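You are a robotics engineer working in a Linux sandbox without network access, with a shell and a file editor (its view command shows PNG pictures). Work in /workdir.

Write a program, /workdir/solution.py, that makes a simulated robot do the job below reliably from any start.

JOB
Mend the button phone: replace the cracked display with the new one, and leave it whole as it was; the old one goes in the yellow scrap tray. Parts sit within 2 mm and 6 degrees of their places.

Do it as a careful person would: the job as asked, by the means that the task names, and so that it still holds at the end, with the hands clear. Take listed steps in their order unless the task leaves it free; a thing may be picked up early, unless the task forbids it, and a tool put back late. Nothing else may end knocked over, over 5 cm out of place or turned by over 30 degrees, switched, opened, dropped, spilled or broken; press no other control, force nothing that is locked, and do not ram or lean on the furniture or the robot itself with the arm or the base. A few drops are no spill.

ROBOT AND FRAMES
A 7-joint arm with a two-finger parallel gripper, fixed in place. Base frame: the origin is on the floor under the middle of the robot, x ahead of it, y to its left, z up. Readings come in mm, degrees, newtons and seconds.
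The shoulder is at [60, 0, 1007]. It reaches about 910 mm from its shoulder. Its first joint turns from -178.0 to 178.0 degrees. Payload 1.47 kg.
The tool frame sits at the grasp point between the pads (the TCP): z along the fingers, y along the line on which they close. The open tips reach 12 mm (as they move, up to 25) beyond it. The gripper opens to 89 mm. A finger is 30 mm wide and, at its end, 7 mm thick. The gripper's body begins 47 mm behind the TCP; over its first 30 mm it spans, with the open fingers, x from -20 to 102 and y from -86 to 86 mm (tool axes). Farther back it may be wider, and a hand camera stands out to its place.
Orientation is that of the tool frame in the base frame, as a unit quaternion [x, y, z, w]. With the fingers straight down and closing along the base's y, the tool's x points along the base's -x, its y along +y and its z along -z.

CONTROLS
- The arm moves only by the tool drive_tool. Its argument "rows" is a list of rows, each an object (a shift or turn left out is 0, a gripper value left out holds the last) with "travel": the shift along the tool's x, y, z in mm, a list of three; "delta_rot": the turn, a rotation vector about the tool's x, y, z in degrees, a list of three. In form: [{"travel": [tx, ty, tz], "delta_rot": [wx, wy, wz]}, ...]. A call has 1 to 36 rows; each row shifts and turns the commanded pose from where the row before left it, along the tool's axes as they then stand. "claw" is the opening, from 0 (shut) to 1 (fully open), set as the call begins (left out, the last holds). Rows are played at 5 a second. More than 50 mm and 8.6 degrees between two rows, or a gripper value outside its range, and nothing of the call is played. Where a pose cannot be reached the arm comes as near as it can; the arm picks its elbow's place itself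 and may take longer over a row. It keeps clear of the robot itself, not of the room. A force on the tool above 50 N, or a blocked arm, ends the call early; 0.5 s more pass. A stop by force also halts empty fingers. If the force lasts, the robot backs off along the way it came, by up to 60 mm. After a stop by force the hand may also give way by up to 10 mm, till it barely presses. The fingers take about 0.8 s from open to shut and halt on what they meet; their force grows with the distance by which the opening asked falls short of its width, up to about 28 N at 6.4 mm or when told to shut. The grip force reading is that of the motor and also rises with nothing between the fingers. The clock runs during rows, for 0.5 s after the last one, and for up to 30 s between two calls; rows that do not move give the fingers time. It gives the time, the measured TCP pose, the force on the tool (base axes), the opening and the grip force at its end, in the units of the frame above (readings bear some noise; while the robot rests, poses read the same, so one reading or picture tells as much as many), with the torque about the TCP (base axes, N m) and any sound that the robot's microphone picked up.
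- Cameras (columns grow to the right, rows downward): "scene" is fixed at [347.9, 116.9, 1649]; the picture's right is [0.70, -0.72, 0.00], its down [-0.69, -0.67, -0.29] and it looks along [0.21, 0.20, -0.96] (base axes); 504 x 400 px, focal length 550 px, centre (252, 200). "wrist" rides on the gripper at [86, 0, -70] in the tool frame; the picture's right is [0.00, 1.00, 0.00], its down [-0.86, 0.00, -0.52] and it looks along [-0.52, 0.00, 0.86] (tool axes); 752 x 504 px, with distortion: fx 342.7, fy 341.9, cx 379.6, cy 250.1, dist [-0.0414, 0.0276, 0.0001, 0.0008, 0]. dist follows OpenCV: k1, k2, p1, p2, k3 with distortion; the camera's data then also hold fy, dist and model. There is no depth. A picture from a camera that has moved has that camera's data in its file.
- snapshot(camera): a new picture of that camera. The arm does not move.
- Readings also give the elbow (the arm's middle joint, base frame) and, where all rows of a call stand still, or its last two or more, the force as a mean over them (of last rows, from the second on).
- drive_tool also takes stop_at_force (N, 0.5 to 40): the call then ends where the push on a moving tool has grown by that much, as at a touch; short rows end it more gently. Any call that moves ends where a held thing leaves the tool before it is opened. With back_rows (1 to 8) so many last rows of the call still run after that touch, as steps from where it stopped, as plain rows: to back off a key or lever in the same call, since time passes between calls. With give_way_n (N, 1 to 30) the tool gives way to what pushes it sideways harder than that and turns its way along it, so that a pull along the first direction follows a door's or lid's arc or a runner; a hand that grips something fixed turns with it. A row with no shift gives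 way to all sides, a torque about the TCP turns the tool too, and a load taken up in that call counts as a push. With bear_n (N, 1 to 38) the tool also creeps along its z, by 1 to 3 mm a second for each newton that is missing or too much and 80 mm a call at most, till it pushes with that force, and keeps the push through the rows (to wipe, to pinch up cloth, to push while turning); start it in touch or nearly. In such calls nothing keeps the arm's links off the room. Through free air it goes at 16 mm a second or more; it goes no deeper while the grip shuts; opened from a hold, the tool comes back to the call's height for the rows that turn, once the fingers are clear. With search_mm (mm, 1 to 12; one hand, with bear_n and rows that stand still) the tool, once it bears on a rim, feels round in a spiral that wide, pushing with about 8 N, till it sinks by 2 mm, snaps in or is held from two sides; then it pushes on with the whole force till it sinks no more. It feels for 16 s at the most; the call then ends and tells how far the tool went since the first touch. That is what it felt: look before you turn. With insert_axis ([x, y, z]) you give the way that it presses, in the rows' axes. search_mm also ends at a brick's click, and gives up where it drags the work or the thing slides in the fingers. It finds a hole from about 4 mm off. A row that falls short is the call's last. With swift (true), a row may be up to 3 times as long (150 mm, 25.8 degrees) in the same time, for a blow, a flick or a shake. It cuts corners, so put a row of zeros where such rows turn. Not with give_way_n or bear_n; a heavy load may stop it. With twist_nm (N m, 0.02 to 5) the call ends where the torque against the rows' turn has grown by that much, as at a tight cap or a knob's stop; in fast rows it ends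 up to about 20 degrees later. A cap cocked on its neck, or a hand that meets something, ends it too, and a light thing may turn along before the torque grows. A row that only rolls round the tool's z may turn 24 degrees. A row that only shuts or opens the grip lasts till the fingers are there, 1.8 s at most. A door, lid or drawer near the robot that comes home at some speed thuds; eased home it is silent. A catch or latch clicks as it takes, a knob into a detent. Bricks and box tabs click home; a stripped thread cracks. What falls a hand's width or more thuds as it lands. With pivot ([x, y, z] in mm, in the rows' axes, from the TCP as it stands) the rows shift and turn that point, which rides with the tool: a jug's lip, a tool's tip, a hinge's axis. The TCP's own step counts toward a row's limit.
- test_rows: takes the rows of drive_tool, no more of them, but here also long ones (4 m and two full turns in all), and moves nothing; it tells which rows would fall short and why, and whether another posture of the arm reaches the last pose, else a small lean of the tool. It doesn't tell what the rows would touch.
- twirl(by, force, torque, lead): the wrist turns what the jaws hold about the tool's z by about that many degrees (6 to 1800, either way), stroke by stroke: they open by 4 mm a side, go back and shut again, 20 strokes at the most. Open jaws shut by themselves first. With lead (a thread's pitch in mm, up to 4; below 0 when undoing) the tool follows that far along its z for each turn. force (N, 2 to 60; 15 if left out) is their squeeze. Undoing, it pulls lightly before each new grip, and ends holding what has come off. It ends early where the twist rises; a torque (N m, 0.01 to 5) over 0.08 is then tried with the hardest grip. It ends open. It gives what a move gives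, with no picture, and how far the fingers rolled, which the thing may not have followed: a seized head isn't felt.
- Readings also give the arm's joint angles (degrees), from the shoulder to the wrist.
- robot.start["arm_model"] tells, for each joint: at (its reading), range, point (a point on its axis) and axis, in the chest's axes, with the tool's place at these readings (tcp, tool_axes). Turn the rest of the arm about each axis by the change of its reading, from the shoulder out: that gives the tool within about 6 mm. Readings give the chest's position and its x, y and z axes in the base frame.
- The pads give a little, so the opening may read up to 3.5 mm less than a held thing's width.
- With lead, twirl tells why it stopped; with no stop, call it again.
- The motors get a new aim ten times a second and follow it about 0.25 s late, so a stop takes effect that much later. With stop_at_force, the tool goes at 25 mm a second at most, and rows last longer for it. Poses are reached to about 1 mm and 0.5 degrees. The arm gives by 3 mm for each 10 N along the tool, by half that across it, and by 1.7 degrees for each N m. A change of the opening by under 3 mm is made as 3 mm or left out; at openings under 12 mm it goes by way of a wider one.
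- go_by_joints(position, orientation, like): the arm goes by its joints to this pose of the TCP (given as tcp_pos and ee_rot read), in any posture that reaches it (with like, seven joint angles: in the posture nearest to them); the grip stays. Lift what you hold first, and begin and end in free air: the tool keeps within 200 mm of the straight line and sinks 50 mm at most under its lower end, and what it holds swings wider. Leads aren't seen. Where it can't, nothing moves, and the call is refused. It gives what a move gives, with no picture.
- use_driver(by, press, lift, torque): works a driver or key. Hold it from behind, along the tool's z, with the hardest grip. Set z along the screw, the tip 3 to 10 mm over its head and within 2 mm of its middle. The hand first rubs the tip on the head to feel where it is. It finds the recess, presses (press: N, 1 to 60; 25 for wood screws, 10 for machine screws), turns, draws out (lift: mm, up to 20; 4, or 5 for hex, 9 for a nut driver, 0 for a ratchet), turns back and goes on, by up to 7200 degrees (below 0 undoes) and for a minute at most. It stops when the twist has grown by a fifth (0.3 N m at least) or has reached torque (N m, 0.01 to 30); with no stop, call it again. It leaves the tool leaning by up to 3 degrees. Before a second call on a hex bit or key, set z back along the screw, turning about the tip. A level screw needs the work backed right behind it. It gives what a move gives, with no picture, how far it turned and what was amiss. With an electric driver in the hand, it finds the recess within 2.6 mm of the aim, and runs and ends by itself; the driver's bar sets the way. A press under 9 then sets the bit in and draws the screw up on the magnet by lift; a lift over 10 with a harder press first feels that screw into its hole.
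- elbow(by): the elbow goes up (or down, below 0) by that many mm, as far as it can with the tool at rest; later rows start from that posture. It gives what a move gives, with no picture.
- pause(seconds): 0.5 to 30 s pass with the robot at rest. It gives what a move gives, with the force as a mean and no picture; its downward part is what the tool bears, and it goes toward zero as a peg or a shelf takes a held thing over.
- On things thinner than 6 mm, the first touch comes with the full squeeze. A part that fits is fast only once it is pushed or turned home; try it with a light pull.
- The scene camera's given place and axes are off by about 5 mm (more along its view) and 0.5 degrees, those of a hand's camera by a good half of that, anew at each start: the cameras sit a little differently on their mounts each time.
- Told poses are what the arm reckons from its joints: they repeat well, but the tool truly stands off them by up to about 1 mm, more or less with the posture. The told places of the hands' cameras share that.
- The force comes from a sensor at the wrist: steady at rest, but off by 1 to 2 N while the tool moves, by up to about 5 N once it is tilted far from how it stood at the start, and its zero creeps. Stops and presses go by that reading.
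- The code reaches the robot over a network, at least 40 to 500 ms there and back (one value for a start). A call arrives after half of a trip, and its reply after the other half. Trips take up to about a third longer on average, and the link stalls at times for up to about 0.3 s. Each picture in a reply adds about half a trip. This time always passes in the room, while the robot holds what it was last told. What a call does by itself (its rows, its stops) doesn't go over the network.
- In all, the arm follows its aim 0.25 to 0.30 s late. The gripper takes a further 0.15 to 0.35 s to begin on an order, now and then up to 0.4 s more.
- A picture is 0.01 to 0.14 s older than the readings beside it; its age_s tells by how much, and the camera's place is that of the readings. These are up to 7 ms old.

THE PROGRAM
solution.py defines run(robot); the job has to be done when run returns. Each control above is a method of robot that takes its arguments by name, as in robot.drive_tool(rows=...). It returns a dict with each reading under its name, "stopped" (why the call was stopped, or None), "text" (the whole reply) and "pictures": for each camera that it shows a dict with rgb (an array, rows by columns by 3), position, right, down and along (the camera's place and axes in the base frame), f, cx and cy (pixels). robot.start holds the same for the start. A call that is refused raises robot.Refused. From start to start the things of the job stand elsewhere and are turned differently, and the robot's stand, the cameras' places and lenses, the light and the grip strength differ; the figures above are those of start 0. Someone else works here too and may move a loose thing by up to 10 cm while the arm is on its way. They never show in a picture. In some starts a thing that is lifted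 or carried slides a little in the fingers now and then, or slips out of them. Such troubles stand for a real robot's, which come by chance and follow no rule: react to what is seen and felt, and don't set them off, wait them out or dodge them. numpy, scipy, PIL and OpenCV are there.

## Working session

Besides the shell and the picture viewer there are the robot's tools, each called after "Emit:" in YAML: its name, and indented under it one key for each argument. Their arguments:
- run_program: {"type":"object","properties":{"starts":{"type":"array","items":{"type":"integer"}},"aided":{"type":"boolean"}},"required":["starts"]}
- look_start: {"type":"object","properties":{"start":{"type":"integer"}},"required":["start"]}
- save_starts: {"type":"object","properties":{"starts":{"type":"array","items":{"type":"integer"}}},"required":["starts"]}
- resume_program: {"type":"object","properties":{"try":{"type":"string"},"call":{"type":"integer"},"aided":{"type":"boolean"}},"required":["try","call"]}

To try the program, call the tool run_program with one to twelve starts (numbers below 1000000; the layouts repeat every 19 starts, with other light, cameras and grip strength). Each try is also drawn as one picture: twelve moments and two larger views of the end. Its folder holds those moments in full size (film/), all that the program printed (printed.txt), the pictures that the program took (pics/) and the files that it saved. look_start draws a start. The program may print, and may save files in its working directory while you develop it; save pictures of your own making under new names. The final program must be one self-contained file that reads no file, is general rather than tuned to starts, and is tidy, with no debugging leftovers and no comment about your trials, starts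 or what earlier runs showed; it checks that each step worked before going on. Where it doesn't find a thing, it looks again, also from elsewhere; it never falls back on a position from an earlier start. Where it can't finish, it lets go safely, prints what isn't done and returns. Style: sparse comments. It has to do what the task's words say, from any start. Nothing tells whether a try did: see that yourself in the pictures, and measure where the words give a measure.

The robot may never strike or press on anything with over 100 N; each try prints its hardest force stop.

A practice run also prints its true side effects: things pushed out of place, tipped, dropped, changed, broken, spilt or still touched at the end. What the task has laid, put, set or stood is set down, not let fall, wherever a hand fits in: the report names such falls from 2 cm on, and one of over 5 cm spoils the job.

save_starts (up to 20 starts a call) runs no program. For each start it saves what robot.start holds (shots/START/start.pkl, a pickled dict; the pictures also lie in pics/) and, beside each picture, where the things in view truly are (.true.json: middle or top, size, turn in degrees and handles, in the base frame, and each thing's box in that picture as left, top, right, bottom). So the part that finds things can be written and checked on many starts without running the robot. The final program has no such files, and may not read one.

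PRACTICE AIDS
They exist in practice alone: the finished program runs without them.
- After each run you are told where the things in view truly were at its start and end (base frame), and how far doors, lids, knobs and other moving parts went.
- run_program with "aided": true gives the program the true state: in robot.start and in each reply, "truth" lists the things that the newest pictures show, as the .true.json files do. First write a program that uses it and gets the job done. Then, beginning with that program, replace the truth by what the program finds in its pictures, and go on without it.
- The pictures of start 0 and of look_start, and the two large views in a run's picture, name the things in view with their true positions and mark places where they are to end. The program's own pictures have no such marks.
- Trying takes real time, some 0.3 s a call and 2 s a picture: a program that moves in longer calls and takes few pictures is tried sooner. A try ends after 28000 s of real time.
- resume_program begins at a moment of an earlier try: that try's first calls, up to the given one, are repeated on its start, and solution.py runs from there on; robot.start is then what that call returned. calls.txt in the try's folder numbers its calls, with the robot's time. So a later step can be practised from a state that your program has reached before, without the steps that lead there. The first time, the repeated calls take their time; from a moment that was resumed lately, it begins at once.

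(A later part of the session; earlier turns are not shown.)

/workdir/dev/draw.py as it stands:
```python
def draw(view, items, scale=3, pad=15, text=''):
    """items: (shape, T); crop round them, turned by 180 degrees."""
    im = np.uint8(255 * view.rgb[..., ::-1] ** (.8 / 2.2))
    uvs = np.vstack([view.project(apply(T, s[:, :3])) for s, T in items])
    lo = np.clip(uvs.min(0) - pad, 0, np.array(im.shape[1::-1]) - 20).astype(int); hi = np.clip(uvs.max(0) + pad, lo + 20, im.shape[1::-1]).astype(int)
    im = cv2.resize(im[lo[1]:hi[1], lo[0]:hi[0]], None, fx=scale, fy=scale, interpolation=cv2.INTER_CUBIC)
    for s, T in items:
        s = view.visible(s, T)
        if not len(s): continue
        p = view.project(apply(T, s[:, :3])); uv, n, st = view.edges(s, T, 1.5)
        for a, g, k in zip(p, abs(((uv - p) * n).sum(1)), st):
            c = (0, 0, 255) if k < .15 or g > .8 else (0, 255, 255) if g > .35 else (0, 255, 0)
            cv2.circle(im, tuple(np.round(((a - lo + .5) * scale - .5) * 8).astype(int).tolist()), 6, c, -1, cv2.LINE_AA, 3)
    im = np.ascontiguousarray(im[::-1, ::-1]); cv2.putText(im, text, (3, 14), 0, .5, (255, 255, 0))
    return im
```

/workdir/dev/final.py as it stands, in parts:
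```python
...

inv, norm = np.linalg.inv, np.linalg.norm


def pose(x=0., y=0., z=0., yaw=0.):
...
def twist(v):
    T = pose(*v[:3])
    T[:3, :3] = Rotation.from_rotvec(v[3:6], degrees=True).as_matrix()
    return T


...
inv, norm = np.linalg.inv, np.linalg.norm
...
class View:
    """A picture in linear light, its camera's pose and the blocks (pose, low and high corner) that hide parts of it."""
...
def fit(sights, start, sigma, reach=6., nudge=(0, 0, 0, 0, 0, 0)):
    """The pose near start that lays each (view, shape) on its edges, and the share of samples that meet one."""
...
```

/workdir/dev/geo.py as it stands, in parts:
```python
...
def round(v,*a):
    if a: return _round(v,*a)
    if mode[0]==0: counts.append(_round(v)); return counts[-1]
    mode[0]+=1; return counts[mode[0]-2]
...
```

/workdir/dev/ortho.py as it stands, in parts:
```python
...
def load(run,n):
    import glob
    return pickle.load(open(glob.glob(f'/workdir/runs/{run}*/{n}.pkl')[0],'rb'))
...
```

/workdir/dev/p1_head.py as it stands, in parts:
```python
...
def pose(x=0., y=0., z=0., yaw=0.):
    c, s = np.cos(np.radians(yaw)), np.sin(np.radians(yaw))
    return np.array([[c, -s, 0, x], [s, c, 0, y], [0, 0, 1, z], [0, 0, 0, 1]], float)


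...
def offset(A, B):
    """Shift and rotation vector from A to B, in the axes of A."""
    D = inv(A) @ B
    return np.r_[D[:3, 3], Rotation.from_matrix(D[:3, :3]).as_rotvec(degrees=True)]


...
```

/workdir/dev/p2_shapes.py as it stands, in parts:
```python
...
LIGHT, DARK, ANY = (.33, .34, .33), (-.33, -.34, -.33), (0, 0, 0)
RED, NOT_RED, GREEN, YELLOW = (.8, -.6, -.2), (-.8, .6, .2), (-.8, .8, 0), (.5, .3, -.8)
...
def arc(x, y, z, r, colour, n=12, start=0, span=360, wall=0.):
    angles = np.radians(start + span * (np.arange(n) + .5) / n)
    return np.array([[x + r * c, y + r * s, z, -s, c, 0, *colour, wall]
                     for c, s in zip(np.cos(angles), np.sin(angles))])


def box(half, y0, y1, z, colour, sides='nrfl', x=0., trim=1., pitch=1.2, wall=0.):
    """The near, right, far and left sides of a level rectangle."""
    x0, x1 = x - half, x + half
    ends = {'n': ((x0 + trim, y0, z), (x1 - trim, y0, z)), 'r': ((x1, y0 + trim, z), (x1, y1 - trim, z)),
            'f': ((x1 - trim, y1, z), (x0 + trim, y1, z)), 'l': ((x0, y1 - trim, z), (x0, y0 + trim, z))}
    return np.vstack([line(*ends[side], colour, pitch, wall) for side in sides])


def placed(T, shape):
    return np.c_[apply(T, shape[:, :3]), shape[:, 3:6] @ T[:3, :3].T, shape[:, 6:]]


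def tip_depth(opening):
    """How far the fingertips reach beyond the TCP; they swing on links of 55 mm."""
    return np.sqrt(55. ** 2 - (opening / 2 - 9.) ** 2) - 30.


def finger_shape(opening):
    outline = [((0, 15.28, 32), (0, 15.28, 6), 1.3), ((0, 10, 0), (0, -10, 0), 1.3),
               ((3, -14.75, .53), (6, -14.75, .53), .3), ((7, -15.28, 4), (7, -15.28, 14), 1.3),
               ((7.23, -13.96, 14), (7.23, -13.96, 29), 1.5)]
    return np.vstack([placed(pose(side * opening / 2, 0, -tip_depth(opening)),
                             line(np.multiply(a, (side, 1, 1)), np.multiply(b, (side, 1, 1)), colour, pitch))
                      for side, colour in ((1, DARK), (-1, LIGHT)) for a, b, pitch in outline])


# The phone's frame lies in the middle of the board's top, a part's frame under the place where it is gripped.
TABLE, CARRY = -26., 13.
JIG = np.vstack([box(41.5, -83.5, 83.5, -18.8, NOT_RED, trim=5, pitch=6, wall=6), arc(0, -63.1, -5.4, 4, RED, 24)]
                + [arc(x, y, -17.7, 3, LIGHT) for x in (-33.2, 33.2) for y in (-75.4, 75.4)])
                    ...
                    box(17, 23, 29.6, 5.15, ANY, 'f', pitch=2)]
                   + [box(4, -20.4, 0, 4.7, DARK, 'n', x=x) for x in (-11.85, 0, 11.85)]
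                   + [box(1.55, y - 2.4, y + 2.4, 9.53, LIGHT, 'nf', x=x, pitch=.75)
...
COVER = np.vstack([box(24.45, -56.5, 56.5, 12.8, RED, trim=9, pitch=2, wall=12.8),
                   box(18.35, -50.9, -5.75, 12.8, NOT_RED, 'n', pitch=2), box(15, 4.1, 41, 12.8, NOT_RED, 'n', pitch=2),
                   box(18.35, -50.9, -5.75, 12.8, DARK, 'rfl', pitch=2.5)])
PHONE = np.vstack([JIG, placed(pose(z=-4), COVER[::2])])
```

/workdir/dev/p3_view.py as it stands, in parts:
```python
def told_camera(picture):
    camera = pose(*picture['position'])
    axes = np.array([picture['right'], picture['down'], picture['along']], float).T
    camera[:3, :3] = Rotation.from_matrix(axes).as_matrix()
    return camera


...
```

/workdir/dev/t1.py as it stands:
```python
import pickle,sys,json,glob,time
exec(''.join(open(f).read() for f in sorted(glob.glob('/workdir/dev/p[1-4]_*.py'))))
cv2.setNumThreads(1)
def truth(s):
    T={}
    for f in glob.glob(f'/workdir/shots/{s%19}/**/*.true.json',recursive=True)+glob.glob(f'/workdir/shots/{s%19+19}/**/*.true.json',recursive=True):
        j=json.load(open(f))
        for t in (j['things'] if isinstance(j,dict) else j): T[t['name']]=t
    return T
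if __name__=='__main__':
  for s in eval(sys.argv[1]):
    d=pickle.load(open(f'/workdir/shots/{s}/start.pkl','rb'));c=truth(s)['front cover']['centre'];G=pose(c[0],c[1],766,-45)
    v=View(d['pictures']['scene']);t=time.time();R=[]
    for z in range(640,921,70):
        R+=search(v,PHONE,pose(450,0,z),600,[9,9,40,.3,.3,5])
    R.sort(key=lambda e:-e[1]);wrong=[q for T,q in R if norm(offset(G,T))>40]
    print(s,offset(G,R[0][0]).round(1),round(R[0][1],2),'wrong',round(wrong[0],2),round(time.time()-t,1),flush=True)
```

```bash
cd /workdir && grep -n "COVER" runs/010_start0/log.txt | sed -n 7,9p | cut -c1-60; n=$(grep -n "COVER" runs/010_start0/log.txt | sed -n 7p | cut -d: -f1); sed -n "$((n-18)),$((n+32))p" runs/010_start0/log.txt | cut -c1-165; python3 - <<'E'
import json,glob
seen=set()
for f in glob.glob('/workdir/shots/*/**/*.true.json',recursive=True)+glob.glob('/workdir/runs/0*/pics/*.true.json'):
    j=json.load(open(f))
    for t in (j['things'] if isinstance(j,dict) else j):
        if t['name'] not in seen: seen.add(t['name']); print({k:v for k,v in t.items() if k!='box'})
E
```

```text
586:   v124 put_in/pick/find COVER 0.89 [-93.38 -130.15 -25.
590:   v125 put_in/pick COVER 0.79 [-93.51 -130.06 -25.85 -0
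593:   v126 put_in/pick COVER 0.76 [-93.59 -130.31 -25.98 -0
341 441s put_in/align [-0.3 -28.3 29.0 -0.1 0.0 0.5] F [0.4 -0.2 -0.6] w 39.9 13.1 J [-21 105 155]
      truth keypad [0.6 -27.2 8.9 -0.0] 0
   v121 align/misfit/watch KEYPAD 0.78 [-0.17 -28.22 3.22 -0.04 0.13 0.31] hand [0.00 0.11 -25.57 -0.08 0.18 -0.19] 
   v121 put_in/align/misfit JIG 0.65 [0.26 -0.53 0.08 0.01 -0.00 0.04] hand [0.67 27.80 -28.73 -0.03 0.05 -0.46] 
      MISFIT [-0.35 0.90 3.29 0.01 0.31 0.24]
343 443s put_in/align [-0.5 -28.7 27.9 0.1 -0.1 0.5] F [0.5 -0.2 -0.7] w 39.9 13.3 J [-21 105 155]
344 445s put_in [-0.3 -28.7 25.1 0.0 -0.0 0.5] F [0.7 -0.1 -0.5] w 39.9 13.3 J [-21 105 155] TOUCH
      truth keypad [0.3 -26.7 5.9 -0.1] 0
   v122 put_in/misfit/watch KEYPAD 0.73 [-0.25 -28.26 -0.72 -0.17 0.24 0.17] hand [0.00 0.35 -25.71 -0.19 0.28 -0.28] 
   v122 put_in/misfit JIG 0.63 [0.06 -0.10 -0.16 0.01 0.00 -0.05] hand [0.53 28.51 -25.16 -0.01 0.04 -0.50] 
      MISFIT [-0.19 0.43 -0.41 -0.12 0.42 0.19]
346 447s put_in/release [-0.3 -28.5 25.2 0.1 -0.1 0.5] F [0.6 -0.2 -0.6] w 50.4 0.1 J [-21 105 155]
347 448s put_in/release/rise [-0.2 -28.9 45.3 0.1 -0.1 0.5] F [0.5 -0.4 -0.6] w 50.4 0.0 J [-22 105 156]
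348 450s put_in/find [-0.2 -28.9 45.3 0.1 -0.1 0.5] F [0.6 -0.4 -0.5] w 62.4 0.1 J [-22 105 156]
349 451s put_in/find/travel [-0.2 -27.8 45.3 -0.4 -0.0 -0.0] F [0.7 -0.3 -0.7] w 62.4 0.0 J [-22 104 156]
   v123 put_in/find KEYPAD 0.89 [-0.38 -28.92 0.02 -0.11 -0.18 0.27] hand [0.01 -0.70 -45.31 0.36 -0.15 0.26] 
351 453s put_in/pick/find [-0.3 -27.8 45.3 -0.6 0.4 0.0] F [0.4 -0.3 -0.5] w 71.2 0.1 J [-22 104 156]
352 456s pick/find/travel [-94.0 -131.1 46.3 -0.0 -0.1 0.0] F [0.5 -0.2 -0.7] w 71.2 0.0 J [-23 133 169]
   v124 put_in/pick/find COVER 0.89 [-93.38 -130.15 -25.95 -0.26 -0.10 -0.15] hand [0.55 0.54 -72.04 -0.35 -0.04 -0.15] 
354 458s put_in/pick [-94.0 -130.8 46.1 0.1 -0.1 0.0] F [0.5 -0.1 -0.7] w 59.2 0.1 J [-23 133 169]
355 459s put_in/pick [-93.1 -129.6 43.9 0.1 -0.1 0.0] F [0.6 -0.3 -0.7] w 59.2 0.1 J [-23 133 169]
356 462s put_in/pick [-93.0 -129.5 5.0 0.1 -0.1 0.0] F [0.5 -0.1 -0.6] w 59.2 0.0 J [-21 133 166]
   v125 put_in/pick COVER 0.79 [-93.51 -130.06 -25.85 -0.22 -0.04 -0.10] hand [-0.61 -0.61 -31.10 -0.28 0.02 -0.11] 
358 464s put_in/pick [-94.1 -130.1 3.6 0.1 -0.1 0.0] F [0.4 -0.1 -0.7] w 59.2 0.1 J [-21 133 166]
359 465s put_in/pick [-92.9 -130.1 0.3 0.1 -0.1 0.0] F [0.3 -0.3 -0.7] w 59.2 0.0 J [-21 133 165]
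   v126 put_in/pick COVER 0.76 [-93.59 -130.31 -25.98 -0.21 0.10 -0.08] hand [-0.75 0.17 -25.87 -0.30 0.16 -0.09] 
361 467s put_in/pick [-92.9 -130.5 -0.0 0.1 -0.1 0.0] F [0.1 -0.2 -0.5] w 48.7 22.8 J [-21 133 165]
362 469s put_in/pick [-92.7 -130.5 4.5 0.1 -0.1 0.0] F [0.5 -0.2 -0.8] w 48.7 22.3 J [-21 133 165]
      truth front cover [-91.7 -131.2 -14.0 -0.0] 0
   v127 put_in/pick/watch COVER 0.71 [-92.79 -129.83 -21.29 -0.18 0.17 -0.07] hand [0.06 0.52 -26.17 -0.26 0.22 -0.07] 
364 470s put_in/carry/travel [-93.0 -130.8 39.7 0.1 -0.0 0.0] F [0.4 -0.1 -0.7] w 48.7 21.9 J [-23 133 168]
365 474s put_in/carry/travel [-38.5 -0.8 37.3 -1.0 3.4 1.2] F [-38.2 20.5 7.0] w 50.8 27.0 J [-18 97 157]
      truth new display [1.0 19.4 3.0 -0.0] 1
      truth display bezel [1.7 24.3 4.0 -1.0] 1
      truth keypad [1.0 -25.9 7.0 -1.0] 2
      truth front cover [-39.3 -11.0 16.0 -2.0] 6
   v128 put_in/carry/watch COVER 0.50 [-40.52 0.91 8.50 -1.84 3.53 -2.14] hand [-0.37 2.10 -28.78 -0.76 0.24 -3.43] 
   v128 put_in/carry/watch COVER 0.76 [-41.11 -9.38 8.68 -2.09 5.47 -2.16] hand [-1.19 -8.17 -28.82 -0.99 2.18 -3.44] 
      truth new display [0.3 20.1 3.0 -0.0] 0
      truth display bezel [0.3 24.3 3.0 -0.0] 0
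      truth keypad [20.8 -44.3 8.0 63.0] 13
      truth front cover [1.0 -13.2 22.0 -0.0] 7
   v129 align/misfit/watch COVER 0.35 [-0.58 -11.12 12.07 -2.37 2.73 -1.94] hand [-0.63 -11.20 -26.68 -2.68 2.44 -1.82] 
   v129 align/misfit/watch COVER 0.74 [0.56 -12.42 14.28 -5.46 -4.22 -0.52] hand [0.50 -12.47 -24.46 -5.77 -4.50 -0.39] 
   v129 put_in/align/misfit JIG 0.12 [0.22 2.61 0.50 -0.01 -0.00 0.17] hand [0.19 2.48 -38.33 -0.32 -0.28 0.30] 
      MISFIT [0.28 -14.99 17.54 -5.58 -4.60 -0.68]
368 478s put_in/align [40.0 9.9 30.5 6.8 1.5 -1.3] F [0.3 0.0 -0.8] w 49.6 23.0 J [-16 98 150]
      truth display bezel [0.1 21.7 3.5 -0.2] 0
      truth earpiece [0.2 44.3 6.5 -0.2] 0
      truth keypad [52.2 -54.8 -14.5 82.8] 12
      truth front cover [0.8 -1.6 11.5 -0.2] 0
{'name': 'new display', 'centre': [611.0, 294.0, 753.0], 'size': [34.0, 44.0, 3.0], 'yaw': -47.0, 'tilt': 0, 'foot_top_z': [751.0, 754.0]}
{'name': 'display bezel', 'centre': [547.0, 363.0, 769.0], 'size': [37.0, 56.0, 5.0], 'yaw': -45.0, 'tilt': 0, 'foot_top_z': [766.0, 771.0]}
{'name': 'keypad', 'centre': [511.0, 327.0, 771.0], 'size': [40.0, 53.0, 10.0], 'yaw': -45.0, 'tilt': 0, 'foot_top_z': [766.0, 776.0]}
{'name': 'front cover', 'centre': [529.0, 345.0, 768.0], 'size': [49.0, 113.0, 13.0], 'yaw': -45.0, 'tilt': 0, 'foot_top_z': [762.0, 775.0]}
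{'name': 'cracked display', 'centre': [544.0, 360.0, 768.0], 'size': [34.0, 44.0, 3.0], 'yaw': -45.0, 'tilt': 0, 'foot_top_z': [766.0, 769.0]}
{'name': 'yellow scrap tray', 'top': [416.0, 458.0, 744.0], 'size': [92.0, 112.0], 'yaw': -45.0}
{'name': 'display rest', 'centre': [597.0, 229.0, 745.0], 'size': [150.0, 210.0, 11.0], 'yaw': -47.0, 'tilt': 0, 'foot_top_z': [740.0, 751.0]}
{'name': 'scrap tray', 'centre': [416.0, 458.0, 751.0], 'size': [100.0, 120.0, 22.0], 'yaw': -45.0, 'tilt': 0, 'foot_top_z': [740.0, 762.0]}
{'name': 'button phone leaflet', 'centre': [640.0, 520.0, 873.0], 'size': [420.0, 193.0, 265.0], 'yaw': -45.0, 'tilt': 0, 'foot_top_z': [740.0, 1005.0]}
{'name': 'torch lens', 'centre': [667.0, 51.0, 746.0], 'size': [27.0, 27.0, 12.0], 'yaw': -45.0, 'tilt': 0, 'foot_top_z': [740.0, 752.0]}
{'name': 'port cover', 'centre': [716.0, 2.0, 744.0], 'size': [29.0, 21.0, 8.0], 'yaw': -45.0, 'tilt': 0, 'foot_top_z': [740.0, 748.0]}
{'name': 'power button', 'centre': [762.0, -44.0, 745.0], 'size': [13.0, 13.0, 10.0], 'yaw': -45.0, 'tilt': 0, 'foot_top_z': [740.0, 750.0]}
{'name': 'round cell', 'centre': [737.0, 138.0, 776.0], 'size': [18.0, 18.0, 65.0], 'yaw': -45.0, 'tilt': 0, 'foot_top_z': [744.0, 809.0]}
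```

```bash
cd /workdir/dev && python3 rv.py 010_start0 3 2 10:COVER 126:COVER 16:KEYPAD 16:JIG; ls /workdir/pics | head -3; cat ortho.py | tail -15; cat geo.py | head -60
```

```text
a.png
b.png
c.png
    im=np.clip(255*(im/255.)**0.75,0,255).astype(np.uint8)
    if grid:
      o=im.copy()
      for x in range(int(np.ceil(xr[0]/grid))*grid,int(xr[1]),grid):
        u=int(round((x-xr[0])*s));cv2.line(o,(u,0),(u,9999),(0,255,255),1);cv2.putText(im,str(x),(u+2,12),0,.4,(0,255,255));cv2.putText(o,str(x),(u+2,12),0,.4,(0,255,255))
      for y in range(int(np.ceil(yr[0]/grid))*grid,int(yr[1]),grid):
        v=int(round((yr[1]-y)*s));cv2.line(o,(0,v),(9999,v),(0,255,255),1);cv2.putText(im,str(y),(2,v-2),0,.4,(0,255,255));cv2.putText(o,str(y),(2,v-2),0,.4,(0,255,255))
      im=cv2.addWeighted(im,.7,o,.3,0)
    return im
def save(name,ims,cols=None):
    cols=cols or len(ims)
    H=max(i.shape[0] for i in ims);W=max(i.shape[1] for i in ims)
    ims=[cv2.copyMakeBorder(i,0,H-i.shape[0],0,W-i.shape[1],0) for i in ims]
    while len(ims)%cols: ims.append(ims[0]*0)
    cv2.imwrite('/workdir/pics/'+name+'.png',np.vstack([np.hstack(ims[i:i+cols]) for i in range(0,len(ims),cols)]))
import pickle,sys
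exec(open('p1_head.py').read()+open('p2_shapes.py').read()+open('p3_view.py').read())
from scipy.optimize import least_squares
V=pickle.load(open('V0.pkl','rb'))
G=float(sys.argv[1]) if len(sys.argv)>1 else 1
PH=pose(564.3,309.7,766,-45)
P0=dict(pr=2.6,sx=32.5,sy=74.5,sz=-17,sr=3,doty=-61.5,dotz=-5,dotr=4,px=40.5,py=82.5,pz=-18.5,
 dx=0,dy=20.5,dw=17,dn=-22,df=22,dz=3.2,sw=15.5,sn=-16.5,sf=20.5,ow=11,on=-21.7,of=-17.2,oz=3.3,
 bx=0,bw=18.5,bn=-23.8,bf=32.3,bz=3.8,ww=15.5,wn=-16.7,wf=20.5,kw=8.3,kn=22.7,kf=32,kz=4.3,gx=0,gw=5.5,gn=25,gf=30,gz=7,
 kx=0,yw=20,yn=-23.7,yz=4.7,ey=-21,ez=5,tz=9,gy0=4.3,gp=7.3,gc=11.8,gh=2.5,ghw=1.75,cw=5.45,cf=15.3,cz=8.6,tf=21.5,lf=29,lz=4.7,lw=17,
 cx=0,vw=24.5,vn=-56.5,vf=56.5,vz=9,hw=18,hn=-51,hf=-6.5,uw=15,un=4,uf=41,bias=0)
def shapes(p):
    globals().update(p)
    S={}
    S['pads']=np.vstack([arc(x,y,0,pr,RED) for x in(-12,0,12) for y in(-13.5,-22.5,-30.5,-38.5,-46.5)])
    S['near']=np.vstack([arc(x*sx,-sy,sz,sr,LIGHT) for x in(-1,1)]+[arc(0,doty,dotz,dotr,RED,16)])
    S['far']=np.vstack([arc(x*sx,sy,sz,sr,LIGHT) for x in(-1,1)])
    S['plate']=box(px,-py,py,pz,BLUE,'rfl',trim=5,pitch=5.01)
    d=np.vstack([box(dw,dn,df,dz,LIGHT,'rfl'),box(sw,sn,sf,dz,DARK),box(ow,on,of,oz,YELLOW,pitch=1.25)]);d[:,:2]+=[dx,dy];S['disp']=d
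    d=np.vstack([box(bw,bn,bf,bz,LIGHT,'nrl'),box(ww,wn,wf,bz,DARK),box(kw,kn,kf,kz,DARK,'rl',trim=2,pitch=1.3),box(kw,kn,kf,bz,DARK,'n',trim=2,pitch=1.25),box(gw,gn,gf,gz,LIGHT,x=gx,pitch=1)]);d[:,:2]+=[bx,20.5];S['bez']=d
    d=[box(yw,yn,23,yz,LIGHT,'rl',trim=8,pitch=1.22),box(yw,yn,0,0,LIGHT,'n',trim=15,pitch=1.25),box(lw,0,lf,lz,LIGHT,'f')]
    for c in(-1,0,1):
        d+=[box(4,ey,0,ez,DARK,'n',x=c*gc)]
        for r in range(4):
            if r==3 and c: continue
            y=gy0-gp*r;d+=[box(ghw,y-gh,y+gh,tz,LIGHT,'nfrl' if (c,r) in((0,3),) else 'nf',x=c*gc,pitch=.75)]
    for c,col in((-1,GREEN),(1,RED)): d+=[box(cw,cf-5.6,cf,cz,col,'rfl',x=c*gc,pitch=1.25),box(cw,0,tf,cz,DARK,'f',x=c*gc,pitch=1.25)]
    d=np.vstack(d);d[:,:2]+=[kx,-29];S['key']=d
    d=np.vstack([box(vw,vn,vf,vz,RED,'rfl',trim=9,pitch=2.07),box(hw,hn,hf,vz,NOT_RED,'n',pitch=2),box(hw,hn,hf,vz,DARK,'rfl',pitch=2.02),box(uw,un,uf,vz,NOT_RED,'n',pitch=2)]);d[:,0]+=cx;S['cov']=d
    return S
use={'b1':'pads near far plate bez','b2':'pads bez','d1':'pads near far plate disp','d2':'pads disp','d3':'pads disp near','e1':'pads near far plate','e2':'pads near far','e3':'pads near far','bheld':'pads near bez plate','dlift':'pads near plate','blift':'pads near plate','dpre':'pads near disp plate',
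 'kph0':'near far plate bez key','kph1':'near far plate bez key','kph2':'far plate bez key','kph3':'near far plate bez key','kph4':'near far bez key','kph6':'near far bez key','kheld6':'near plate key',
 'cph0':'near cov plate','cph1':'near cov plate','cph2':'near cov plate','cph6':'near far cov plate','kpre':'near cov plate','cph4a':'near far cov'}
views={n:View(V[n],tool=np.block([[V[n]['R'],V[n]['tcp'][:,None]],[0,0,0,1]]),opening={'bheld':37,'dlift':34,'blift':37,'dpre':42,'kheld6':40,'kpre':62}.get(n,88.8)) for n in use}
for v in views.values(): v.rgb=(160*(v.rgb/160)**G).astype(np.float32)
keys=list(P0);x=np.r_[[P0[k] for k in keys],np.zeros(6*len(use))];x00=x.copy()
_round=round;counts=[];mode=[0]
def round(v,*a):
    if a: return _round(v,*a)
    if mode[0]==0: counts.append(_round(v)); return counts[-1]
    mode[0]+=1; return counts[mode[0]-2]
shapes(P0)
def build(x):
    mode[0]=1;S=shapes(dict(zip(keys,x)));return {n:np.vstack([S[k] for k in u.split()]) for n,u in use.items()},S
for reach in(3,2,1.5,1.5):
    B,S=build(x);obs={}
    e=x[len(keys):].reshape(-1,6)
    for i,n in enumerate(use):
        T=PH@twist(e[i]);uv,nr,st=views[n].edges(B[n],T,reach)
        ok=(st>.12)&views[n].sees(apply(T,B[n][:,:3]),[(T,(-24,-56,-11),(24,56,8 if 'cov' in use[n] else -1))]);obs[n]=(ok,uv[ok],nr[ok])
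    cache={}
    def f(x):
        k=x[:len(keys)].tobytes()
        if k not in cache: cache.clear();cache[k]=build(x)[0]
        B=cache[k];e=x[len(keys):].reshape(-1,6);r=[]
        for i,n in enumerate(use):
            ok,uv,nr=obs[n];r.append((((views[n].project(apply(PH@twist(e[i]),B[n][ok,:3]))-uv)*nr).sum(1)-x[len(keys)-1]*B[n][ok,6:].sum(1))/.15)
        return np.r_[np.concatenate(r),(e/[.3,.3,.3,.03,.03,.05]).ravel(),(x-x00)[:len(keys)]/1.]
    r=least_squares(f,x,loss='soft_l1',max_nfev=8);x=r.x;print(np.median(abs(r.fun))*.15)
print({k:float(_round(v,2)) for k,v in zip(keys,x)})
```

View /workdir/dev/pics/a.png

```text
The path /workdir/dev/pics/a.png does not exist. Please provide a valid path.
```

View /workdir/pics/a.png

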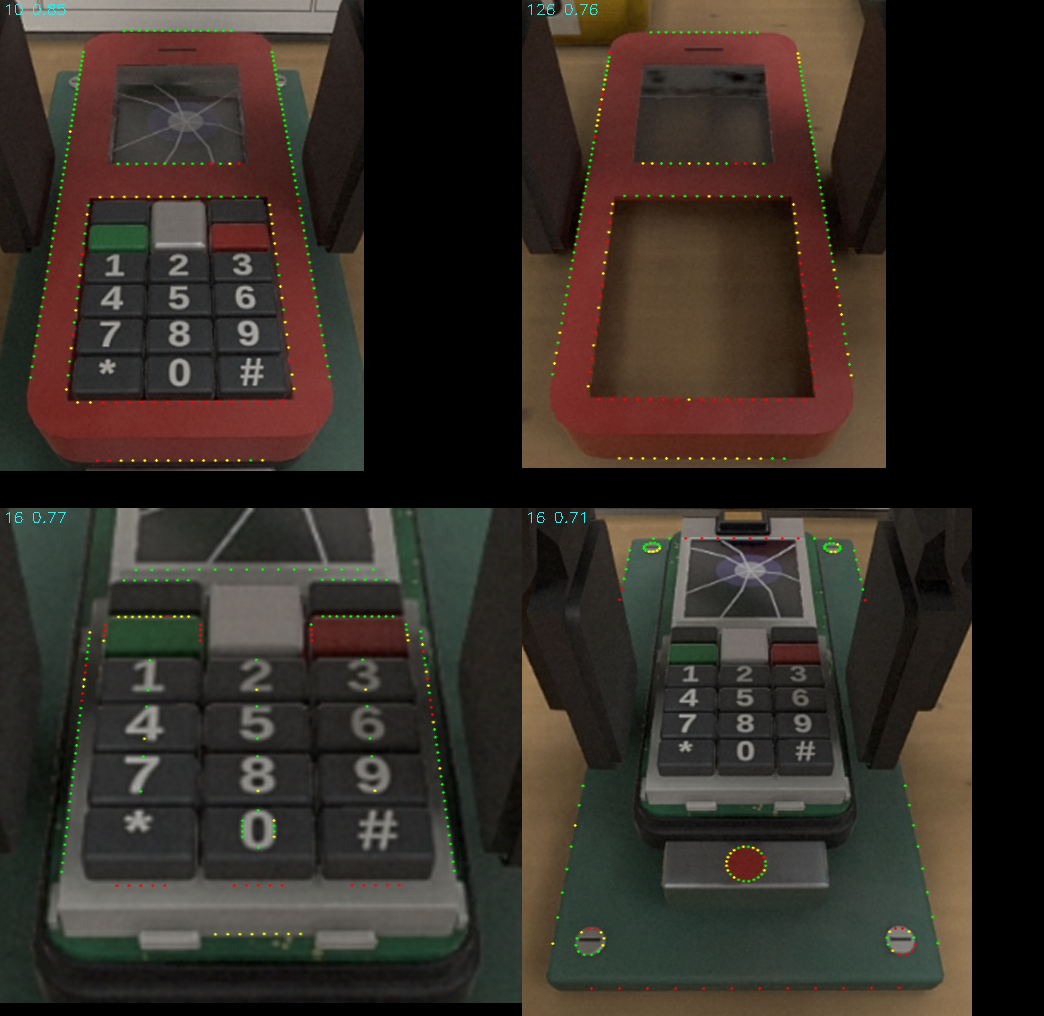

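```bash
cd /workdir/dev && python3 - <<'E'
import pickle,glob,numpy as np
np.set_printoptions(precision=2,suppress=True,linewidth=200)
for f in sorted(glob.glob('/workdir/runs/*/motion.pkl')):
    O=pickle.load(open(f,'rb'));M=np.array([o[3] for o in O])
    for nm,d in (('cam-vis',M[:,6:9]-M[:,:3]),('read-vis',M[:,9:12]-M[:,:3]),('cam-read',M[:,6:9]-M[:,9:12])):
        e=d-d.mean(0);print(nm,d.mean(0),d.std(0),(e[1:]*e[:-1]).mean(0)/e.var(0))
d=pickle.load(open('/workdir/shots/0/start.pkl','rb'))
m=d['arm_model'];print(type(m)); print(m if not isinstance(m,dict) else {k:(v if k!='joints' else [j['range'] for j in v]) for k,v in m.items()})
exec(open('p1_head.py').read()+open('p2_shapes.py').read()+open('p3_view.py').read())
R=[]
for s in range(39):
    d=pickle.load(open(f'/workdir/shots/{s}/start.pkl','rb'))
    T=pose(*d['tcp_pos']);T[:3,:3]=Rotation.from_quat(d['ee_rot']).as_matrix();R.append(offset(T,told_camera(d['pictures']['wrist'])))
print(np.array(R)[:8],np.std(R,0))
E
sed -n 1,12p /workdir/runs/010_start0/calls.txt | cut -c1-300
```

```text
cam-vis [0.01 0.08 0.  ] [0.1  0.1  0.12] [0.13 0.1  0.04]
read-vis [-0.02 -0.09  0.05] [0.13 0.12 0.1 ] [0.09 0.18 0.16]
cam-read [ 0.04  0.18 -0.05] [0.16 0.15 0.14] [0.13 0.19 0.21]
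cam-vis [ 0.05  0.03 -0.03] [0.12 0.11 0.13] [-0.06  0.12  0.16]
read-vis [-0.01 -0.08  0.09] [0.13 0.12 0.09] [ 0.08 -0.04  0.31]
cam-read [ 0.06  0.11 -0.12] [0.14 0.15 0.18] [-0.03 -0.17  0.18]
<class 'dict'>
{'at': [61.24, -37.22, -25.53, 137.06, -15.52, 77.81, -136.2], 'range': [[-175.0, 175.0], [-116.0, 118.0], [-175.0, 175.0], [-3.0, 181.0], [-175.0, 175.0], [-95.0, 178.0], [-175.0, 175.0]], 'point': [[60.0, 0.0, 0.0], [60.0, 0.0, 0.0], [-25.3, -155.4, 233.3], [12.7, -133.2, 262.0], [280.2, 94.3, 262.7], [280.2, 94.3, 262.7], [335.1, 146.8, 165.7]], 'axis': [[0.0, 0.0, 1.0], [-0.8766, 0.4811, 0.0], [-0.291, -0.5303, 0.7963], [-0.6259, 0.735, 0.2607], [0.706, 0.676, -0.211], [-0.6917, 0.7221, -0.0009], [0.0006, -0.0006, -1.0]], 'slides': [False, False, False, False, False, False, False], 'tcp': [335.2, 146.7, 15.9], 'tool_axes': [[-1.0, 0.0006, -0.0006], [0.0006, 1.0, -0.0006], [0.0006, -0.0006, -1.0]]}
[[ 87.5   -0.2  -70.3  -24.49 -24.5   87.62]
 [ 85.4   -0.1  -70.1  -24.5  -24.45  87.57]
 [ 86.9    0.86 -70.4  -24.32 -24.35  87.52]
 [ 87.4    0.73 -70.4  -24.44 -24.44  87.5 ]
 [ 85.9   -1.07 -70.   -24.3  -24.45  87.61]
 [ 85.6    0.5  -70.3  -24.35 -24.48  87.59]
 [ 85.5   -0.7  -70.   -24.35 -24.29  87.56]
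 [ 87.     0.93 -70.2  -24.51 -24.38  87.59]] [0.86 0.8  0.16 0.06 0.07 0.05]
1 8.3 s go_by_joints
2 10.1 s drive_tool
3 11.2 s drive_tool
4 11.3 s snapshot
5 13.0 s drive_tool
6 13.1 s snapshot
7 14.6 s drive_tool
8 14.7 s snapshot
9 16.2 s drive_tool
10 16.3 s snapshot
11 17.8 s drive_tool
12 17.9 s snapshot
```

```bash
cd /workdir/dev && mkdir -p old && cp p*.py old/ && cat > p5_arm.py <<'E'
class Failure(Exception):
    """The job cannot go on."""


class Setback(Exception):
    """A step went wrong and has to be begun anew."""


class Arm:
    """The hand's pose has its origin at the TCP, z up the fingers and y away from the camera."""
    TO_TOOL = pose(yaw=90) @ np.diag([-1., 1, -1, 1])
    STEP = np.array([1, 1, 1, .5, .5, .5])  # the least shift and turn that the arm makes
    FULL_OPENING, REACH, SHOULDER = 88.9, 715., np.array([60., 0])

    def __init__(self, robot):
        self.robot = robot
        self.note(robot.start)
        self.mount = inv(self.hand) @ told_camera(self.picture('wrist'))

    def note(self, reply, aim=None):
        """Keep the measured pose and the commanded one, from which the next rows start."""
        tool = pose(*reply['tcp_pos'])
        tool[:3, :3] = Rotation.from_quat(reply['ee_rot']).as_matrix()
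        self.hand = self.aim = tool @ inv(self.TO_TOOL)
        if aim is not None and reply['stopped'] is None:
            self.aim = self.hand @ twist(np.clip(offset(self.hand, aim), -.6 * self.STEP, .6 * self.STEP))
        self.opening, self.reply = reply['grip_width'], reply

    def picture(self, camera):
        return self.robot.snapshot(camera=camera)['pictures'][camera]

    def look(self):
        x, z = self.opening / 2, -tip_depth(self.opening)
        fingers = [(side, low, high) for side in (self.hand, self.hand @ pose(yaw=180))
                   for low, high in (((x + 1.3, -16, z), (x + 10, 16, z + 45)),
                                     ((x + 2, -21, z + 32), (x + 45, 21, z + 90)))]
        return View(self.picture('wrist'), self.hand @ self.mount, fingers)

    def calibrate(self):
        """Find where the camera truly sits from the outlines of the fingers at several openings."""
        sights = []
        for opening in (88, 70, 52, 36, 24):
            self.grip(opening)
            sights.append((View(self.picture('wrist'), np.eye(4)), placed(inv(self.mount), finger_shape(self.opening))))
        fits = [fit(sights, np.eye(4), (5, 5, 9, .4, .4, .4), 12, (x, y, z, 0, 0, 0))
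                for x in (-4, 0, 4) for y in (-4, 0, 4) for z in (-8, 0, 8)]
        error, share = max(fits, key=lambda entry: entry[1])
        if share > .5:
            self.mount = self.mount @ inv(error)
        self.grip(self.FULL_OPENING)
        return share > .5

    def bearing(self, T):
        x, y = T[:2, 3] - self.SHOULDER
        return np.degrees(np.arctan2(y, x))

    def reaches(self, T):
        return 250 < norm(T[:2, 3] - self.SHOULDER) < self.REACH

    def swing(self, target):
        """Go by the joints into a posture with the elbow up and the last joint clear of its end."""
        tool = target @ self.TO_TOOL
        self.note(self.robot.go_by_joints(position=tool[:3, 3].tolist(),
                                          orientation=Rotation.from_matrix(tool[:3, :3]).as_quat().tolist(),
                                          like=[self.bearing(target) + 28, 35, -36, 96, 30, 60, 150]))

    def follow(self, ways, **options):
        """Drive through poses given as offsets from the commanded one; tell whether the call was stopped."""
        poses = [twist(way) @ self.TO_TOOL for way in (np.zeros(6), *ways, ways[-1], ways[-1])]
        steps = [offset(a, b).round(4) for a, b in zip(poses, poses[1:])]
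        rows = [{'travel': step[:3].tolist(), 'delta_rot': step[3:].tolist()} for step in steps]
        self.note(self.robot.drive_tool(rows=rows, **options), self.aim @ twist(ways[-1]))
        return self.reply['stopped'] is not None

    def move(self, target, **options):
        way = offset(self.aim, target)
        length, angle = norm(way[:3]), norm(way[3:])
        count = int(min(max(.8 * np.sqrt(length), length / 22, angle / 5.7 + 1.5), 34))
        u = np.arange(1, count + 1) / count
        return self.follow(np.outer(u * u * (3 - 2 * u), way), **options)

    def push(self, depth, force, creep=0.):
        """Go along the fingers by depth and then slowly by creep; tell whether a force ended it."""
        steps = np.r_[np.linspace(0, depth, min(int(abs(depth) / 2.5) + 2, 18))[1:],
                      np.linspace(depth, depth + creep, min(int(abs(creep) / .6) + 1, 18))[1:]]
        return self.follow(np.outer(steps, [0, 0, -1, 0, 0, 0]), stop_at_force=force)

    def nudge(self, target, axes, swing):
        """Correct some axes by less than the least step: they go out by some steps and come back."""
        way = offset(self.aim, target) * axes
        self.follow([way + swing * self.STEP * axes, way])

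    def grip(self, opening):
        self.follow([np.zeros(6)], claw=float(np.clip(opening / self.FULL_OPENING, 0, 1)))


E
python3 - <<'E'
import re
s=open('p2_shapes.py').read()
s=s.replace("inv, norm = np.linalg.inv, np.linalg.norm\n\n","")
s=s.replace("pose(side * opening / 2, 0, -tip_depth(opening))","pose(side * opening / 2, 0, 1.2 - tip_depth(opening))")
s=s.replace("TABLE, CARRY = -26., 13.\nJIG = np.vstack([box(41.5, -83.5, 83.5, -18.8, NOT_RED, trim=5, pitch=6, wall=6), arc(0, -63.1, -5.4, 4, RED, 24)]",
"TABLE = -26.\nJIG = np.vstack([box(41.5, -83.5, 83.5, -18.8, NOT_RED, 'nrl', trim=5, pitch=6, wall=7.2), arc(0, -63.1, -5.4, 4, RED, 24)]")
s=s.replace("box(4, -20.4, 0, 4.7","box(4, -19.9, 0, 4.7")
s=s.replace("box(18.35, -50.9, -5.75, 12.8, NOT_RED, 'n', pitch=2)","box(18.35, -50.6, -5.75, 12.8, NOT_RED, 'n', pitch=2)")
s=s.replace("box(18.35, -50.9, -5.75, 12.8, DARK, 'rfl', pitch=2.5)","box(18.35, -50.6, -5.75, 12.8, ANY, 'rfl', pitch=2.5)")
s=s.replace("PHONE = np.vstack([JIG, placed(pose(z=-4), COVER[::2])])","PHONE = np.vstack([JIG, box(41.5, 0, 83.5, -18.8, NOT_RED, 'f', trim=5, pitch=6), placed(pose(z=-4), COVER[::2])])\nTRAY = box(50, -60, 60, 22, YELLOW, trim=12, pitch=3, wall=22)")
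open('p2_shapes.py','w').write(s)
E
python3 rv.py 010_start0 1 2 32:0,0,752,504 37:0,0,752,504
```

```text
(no output)
```

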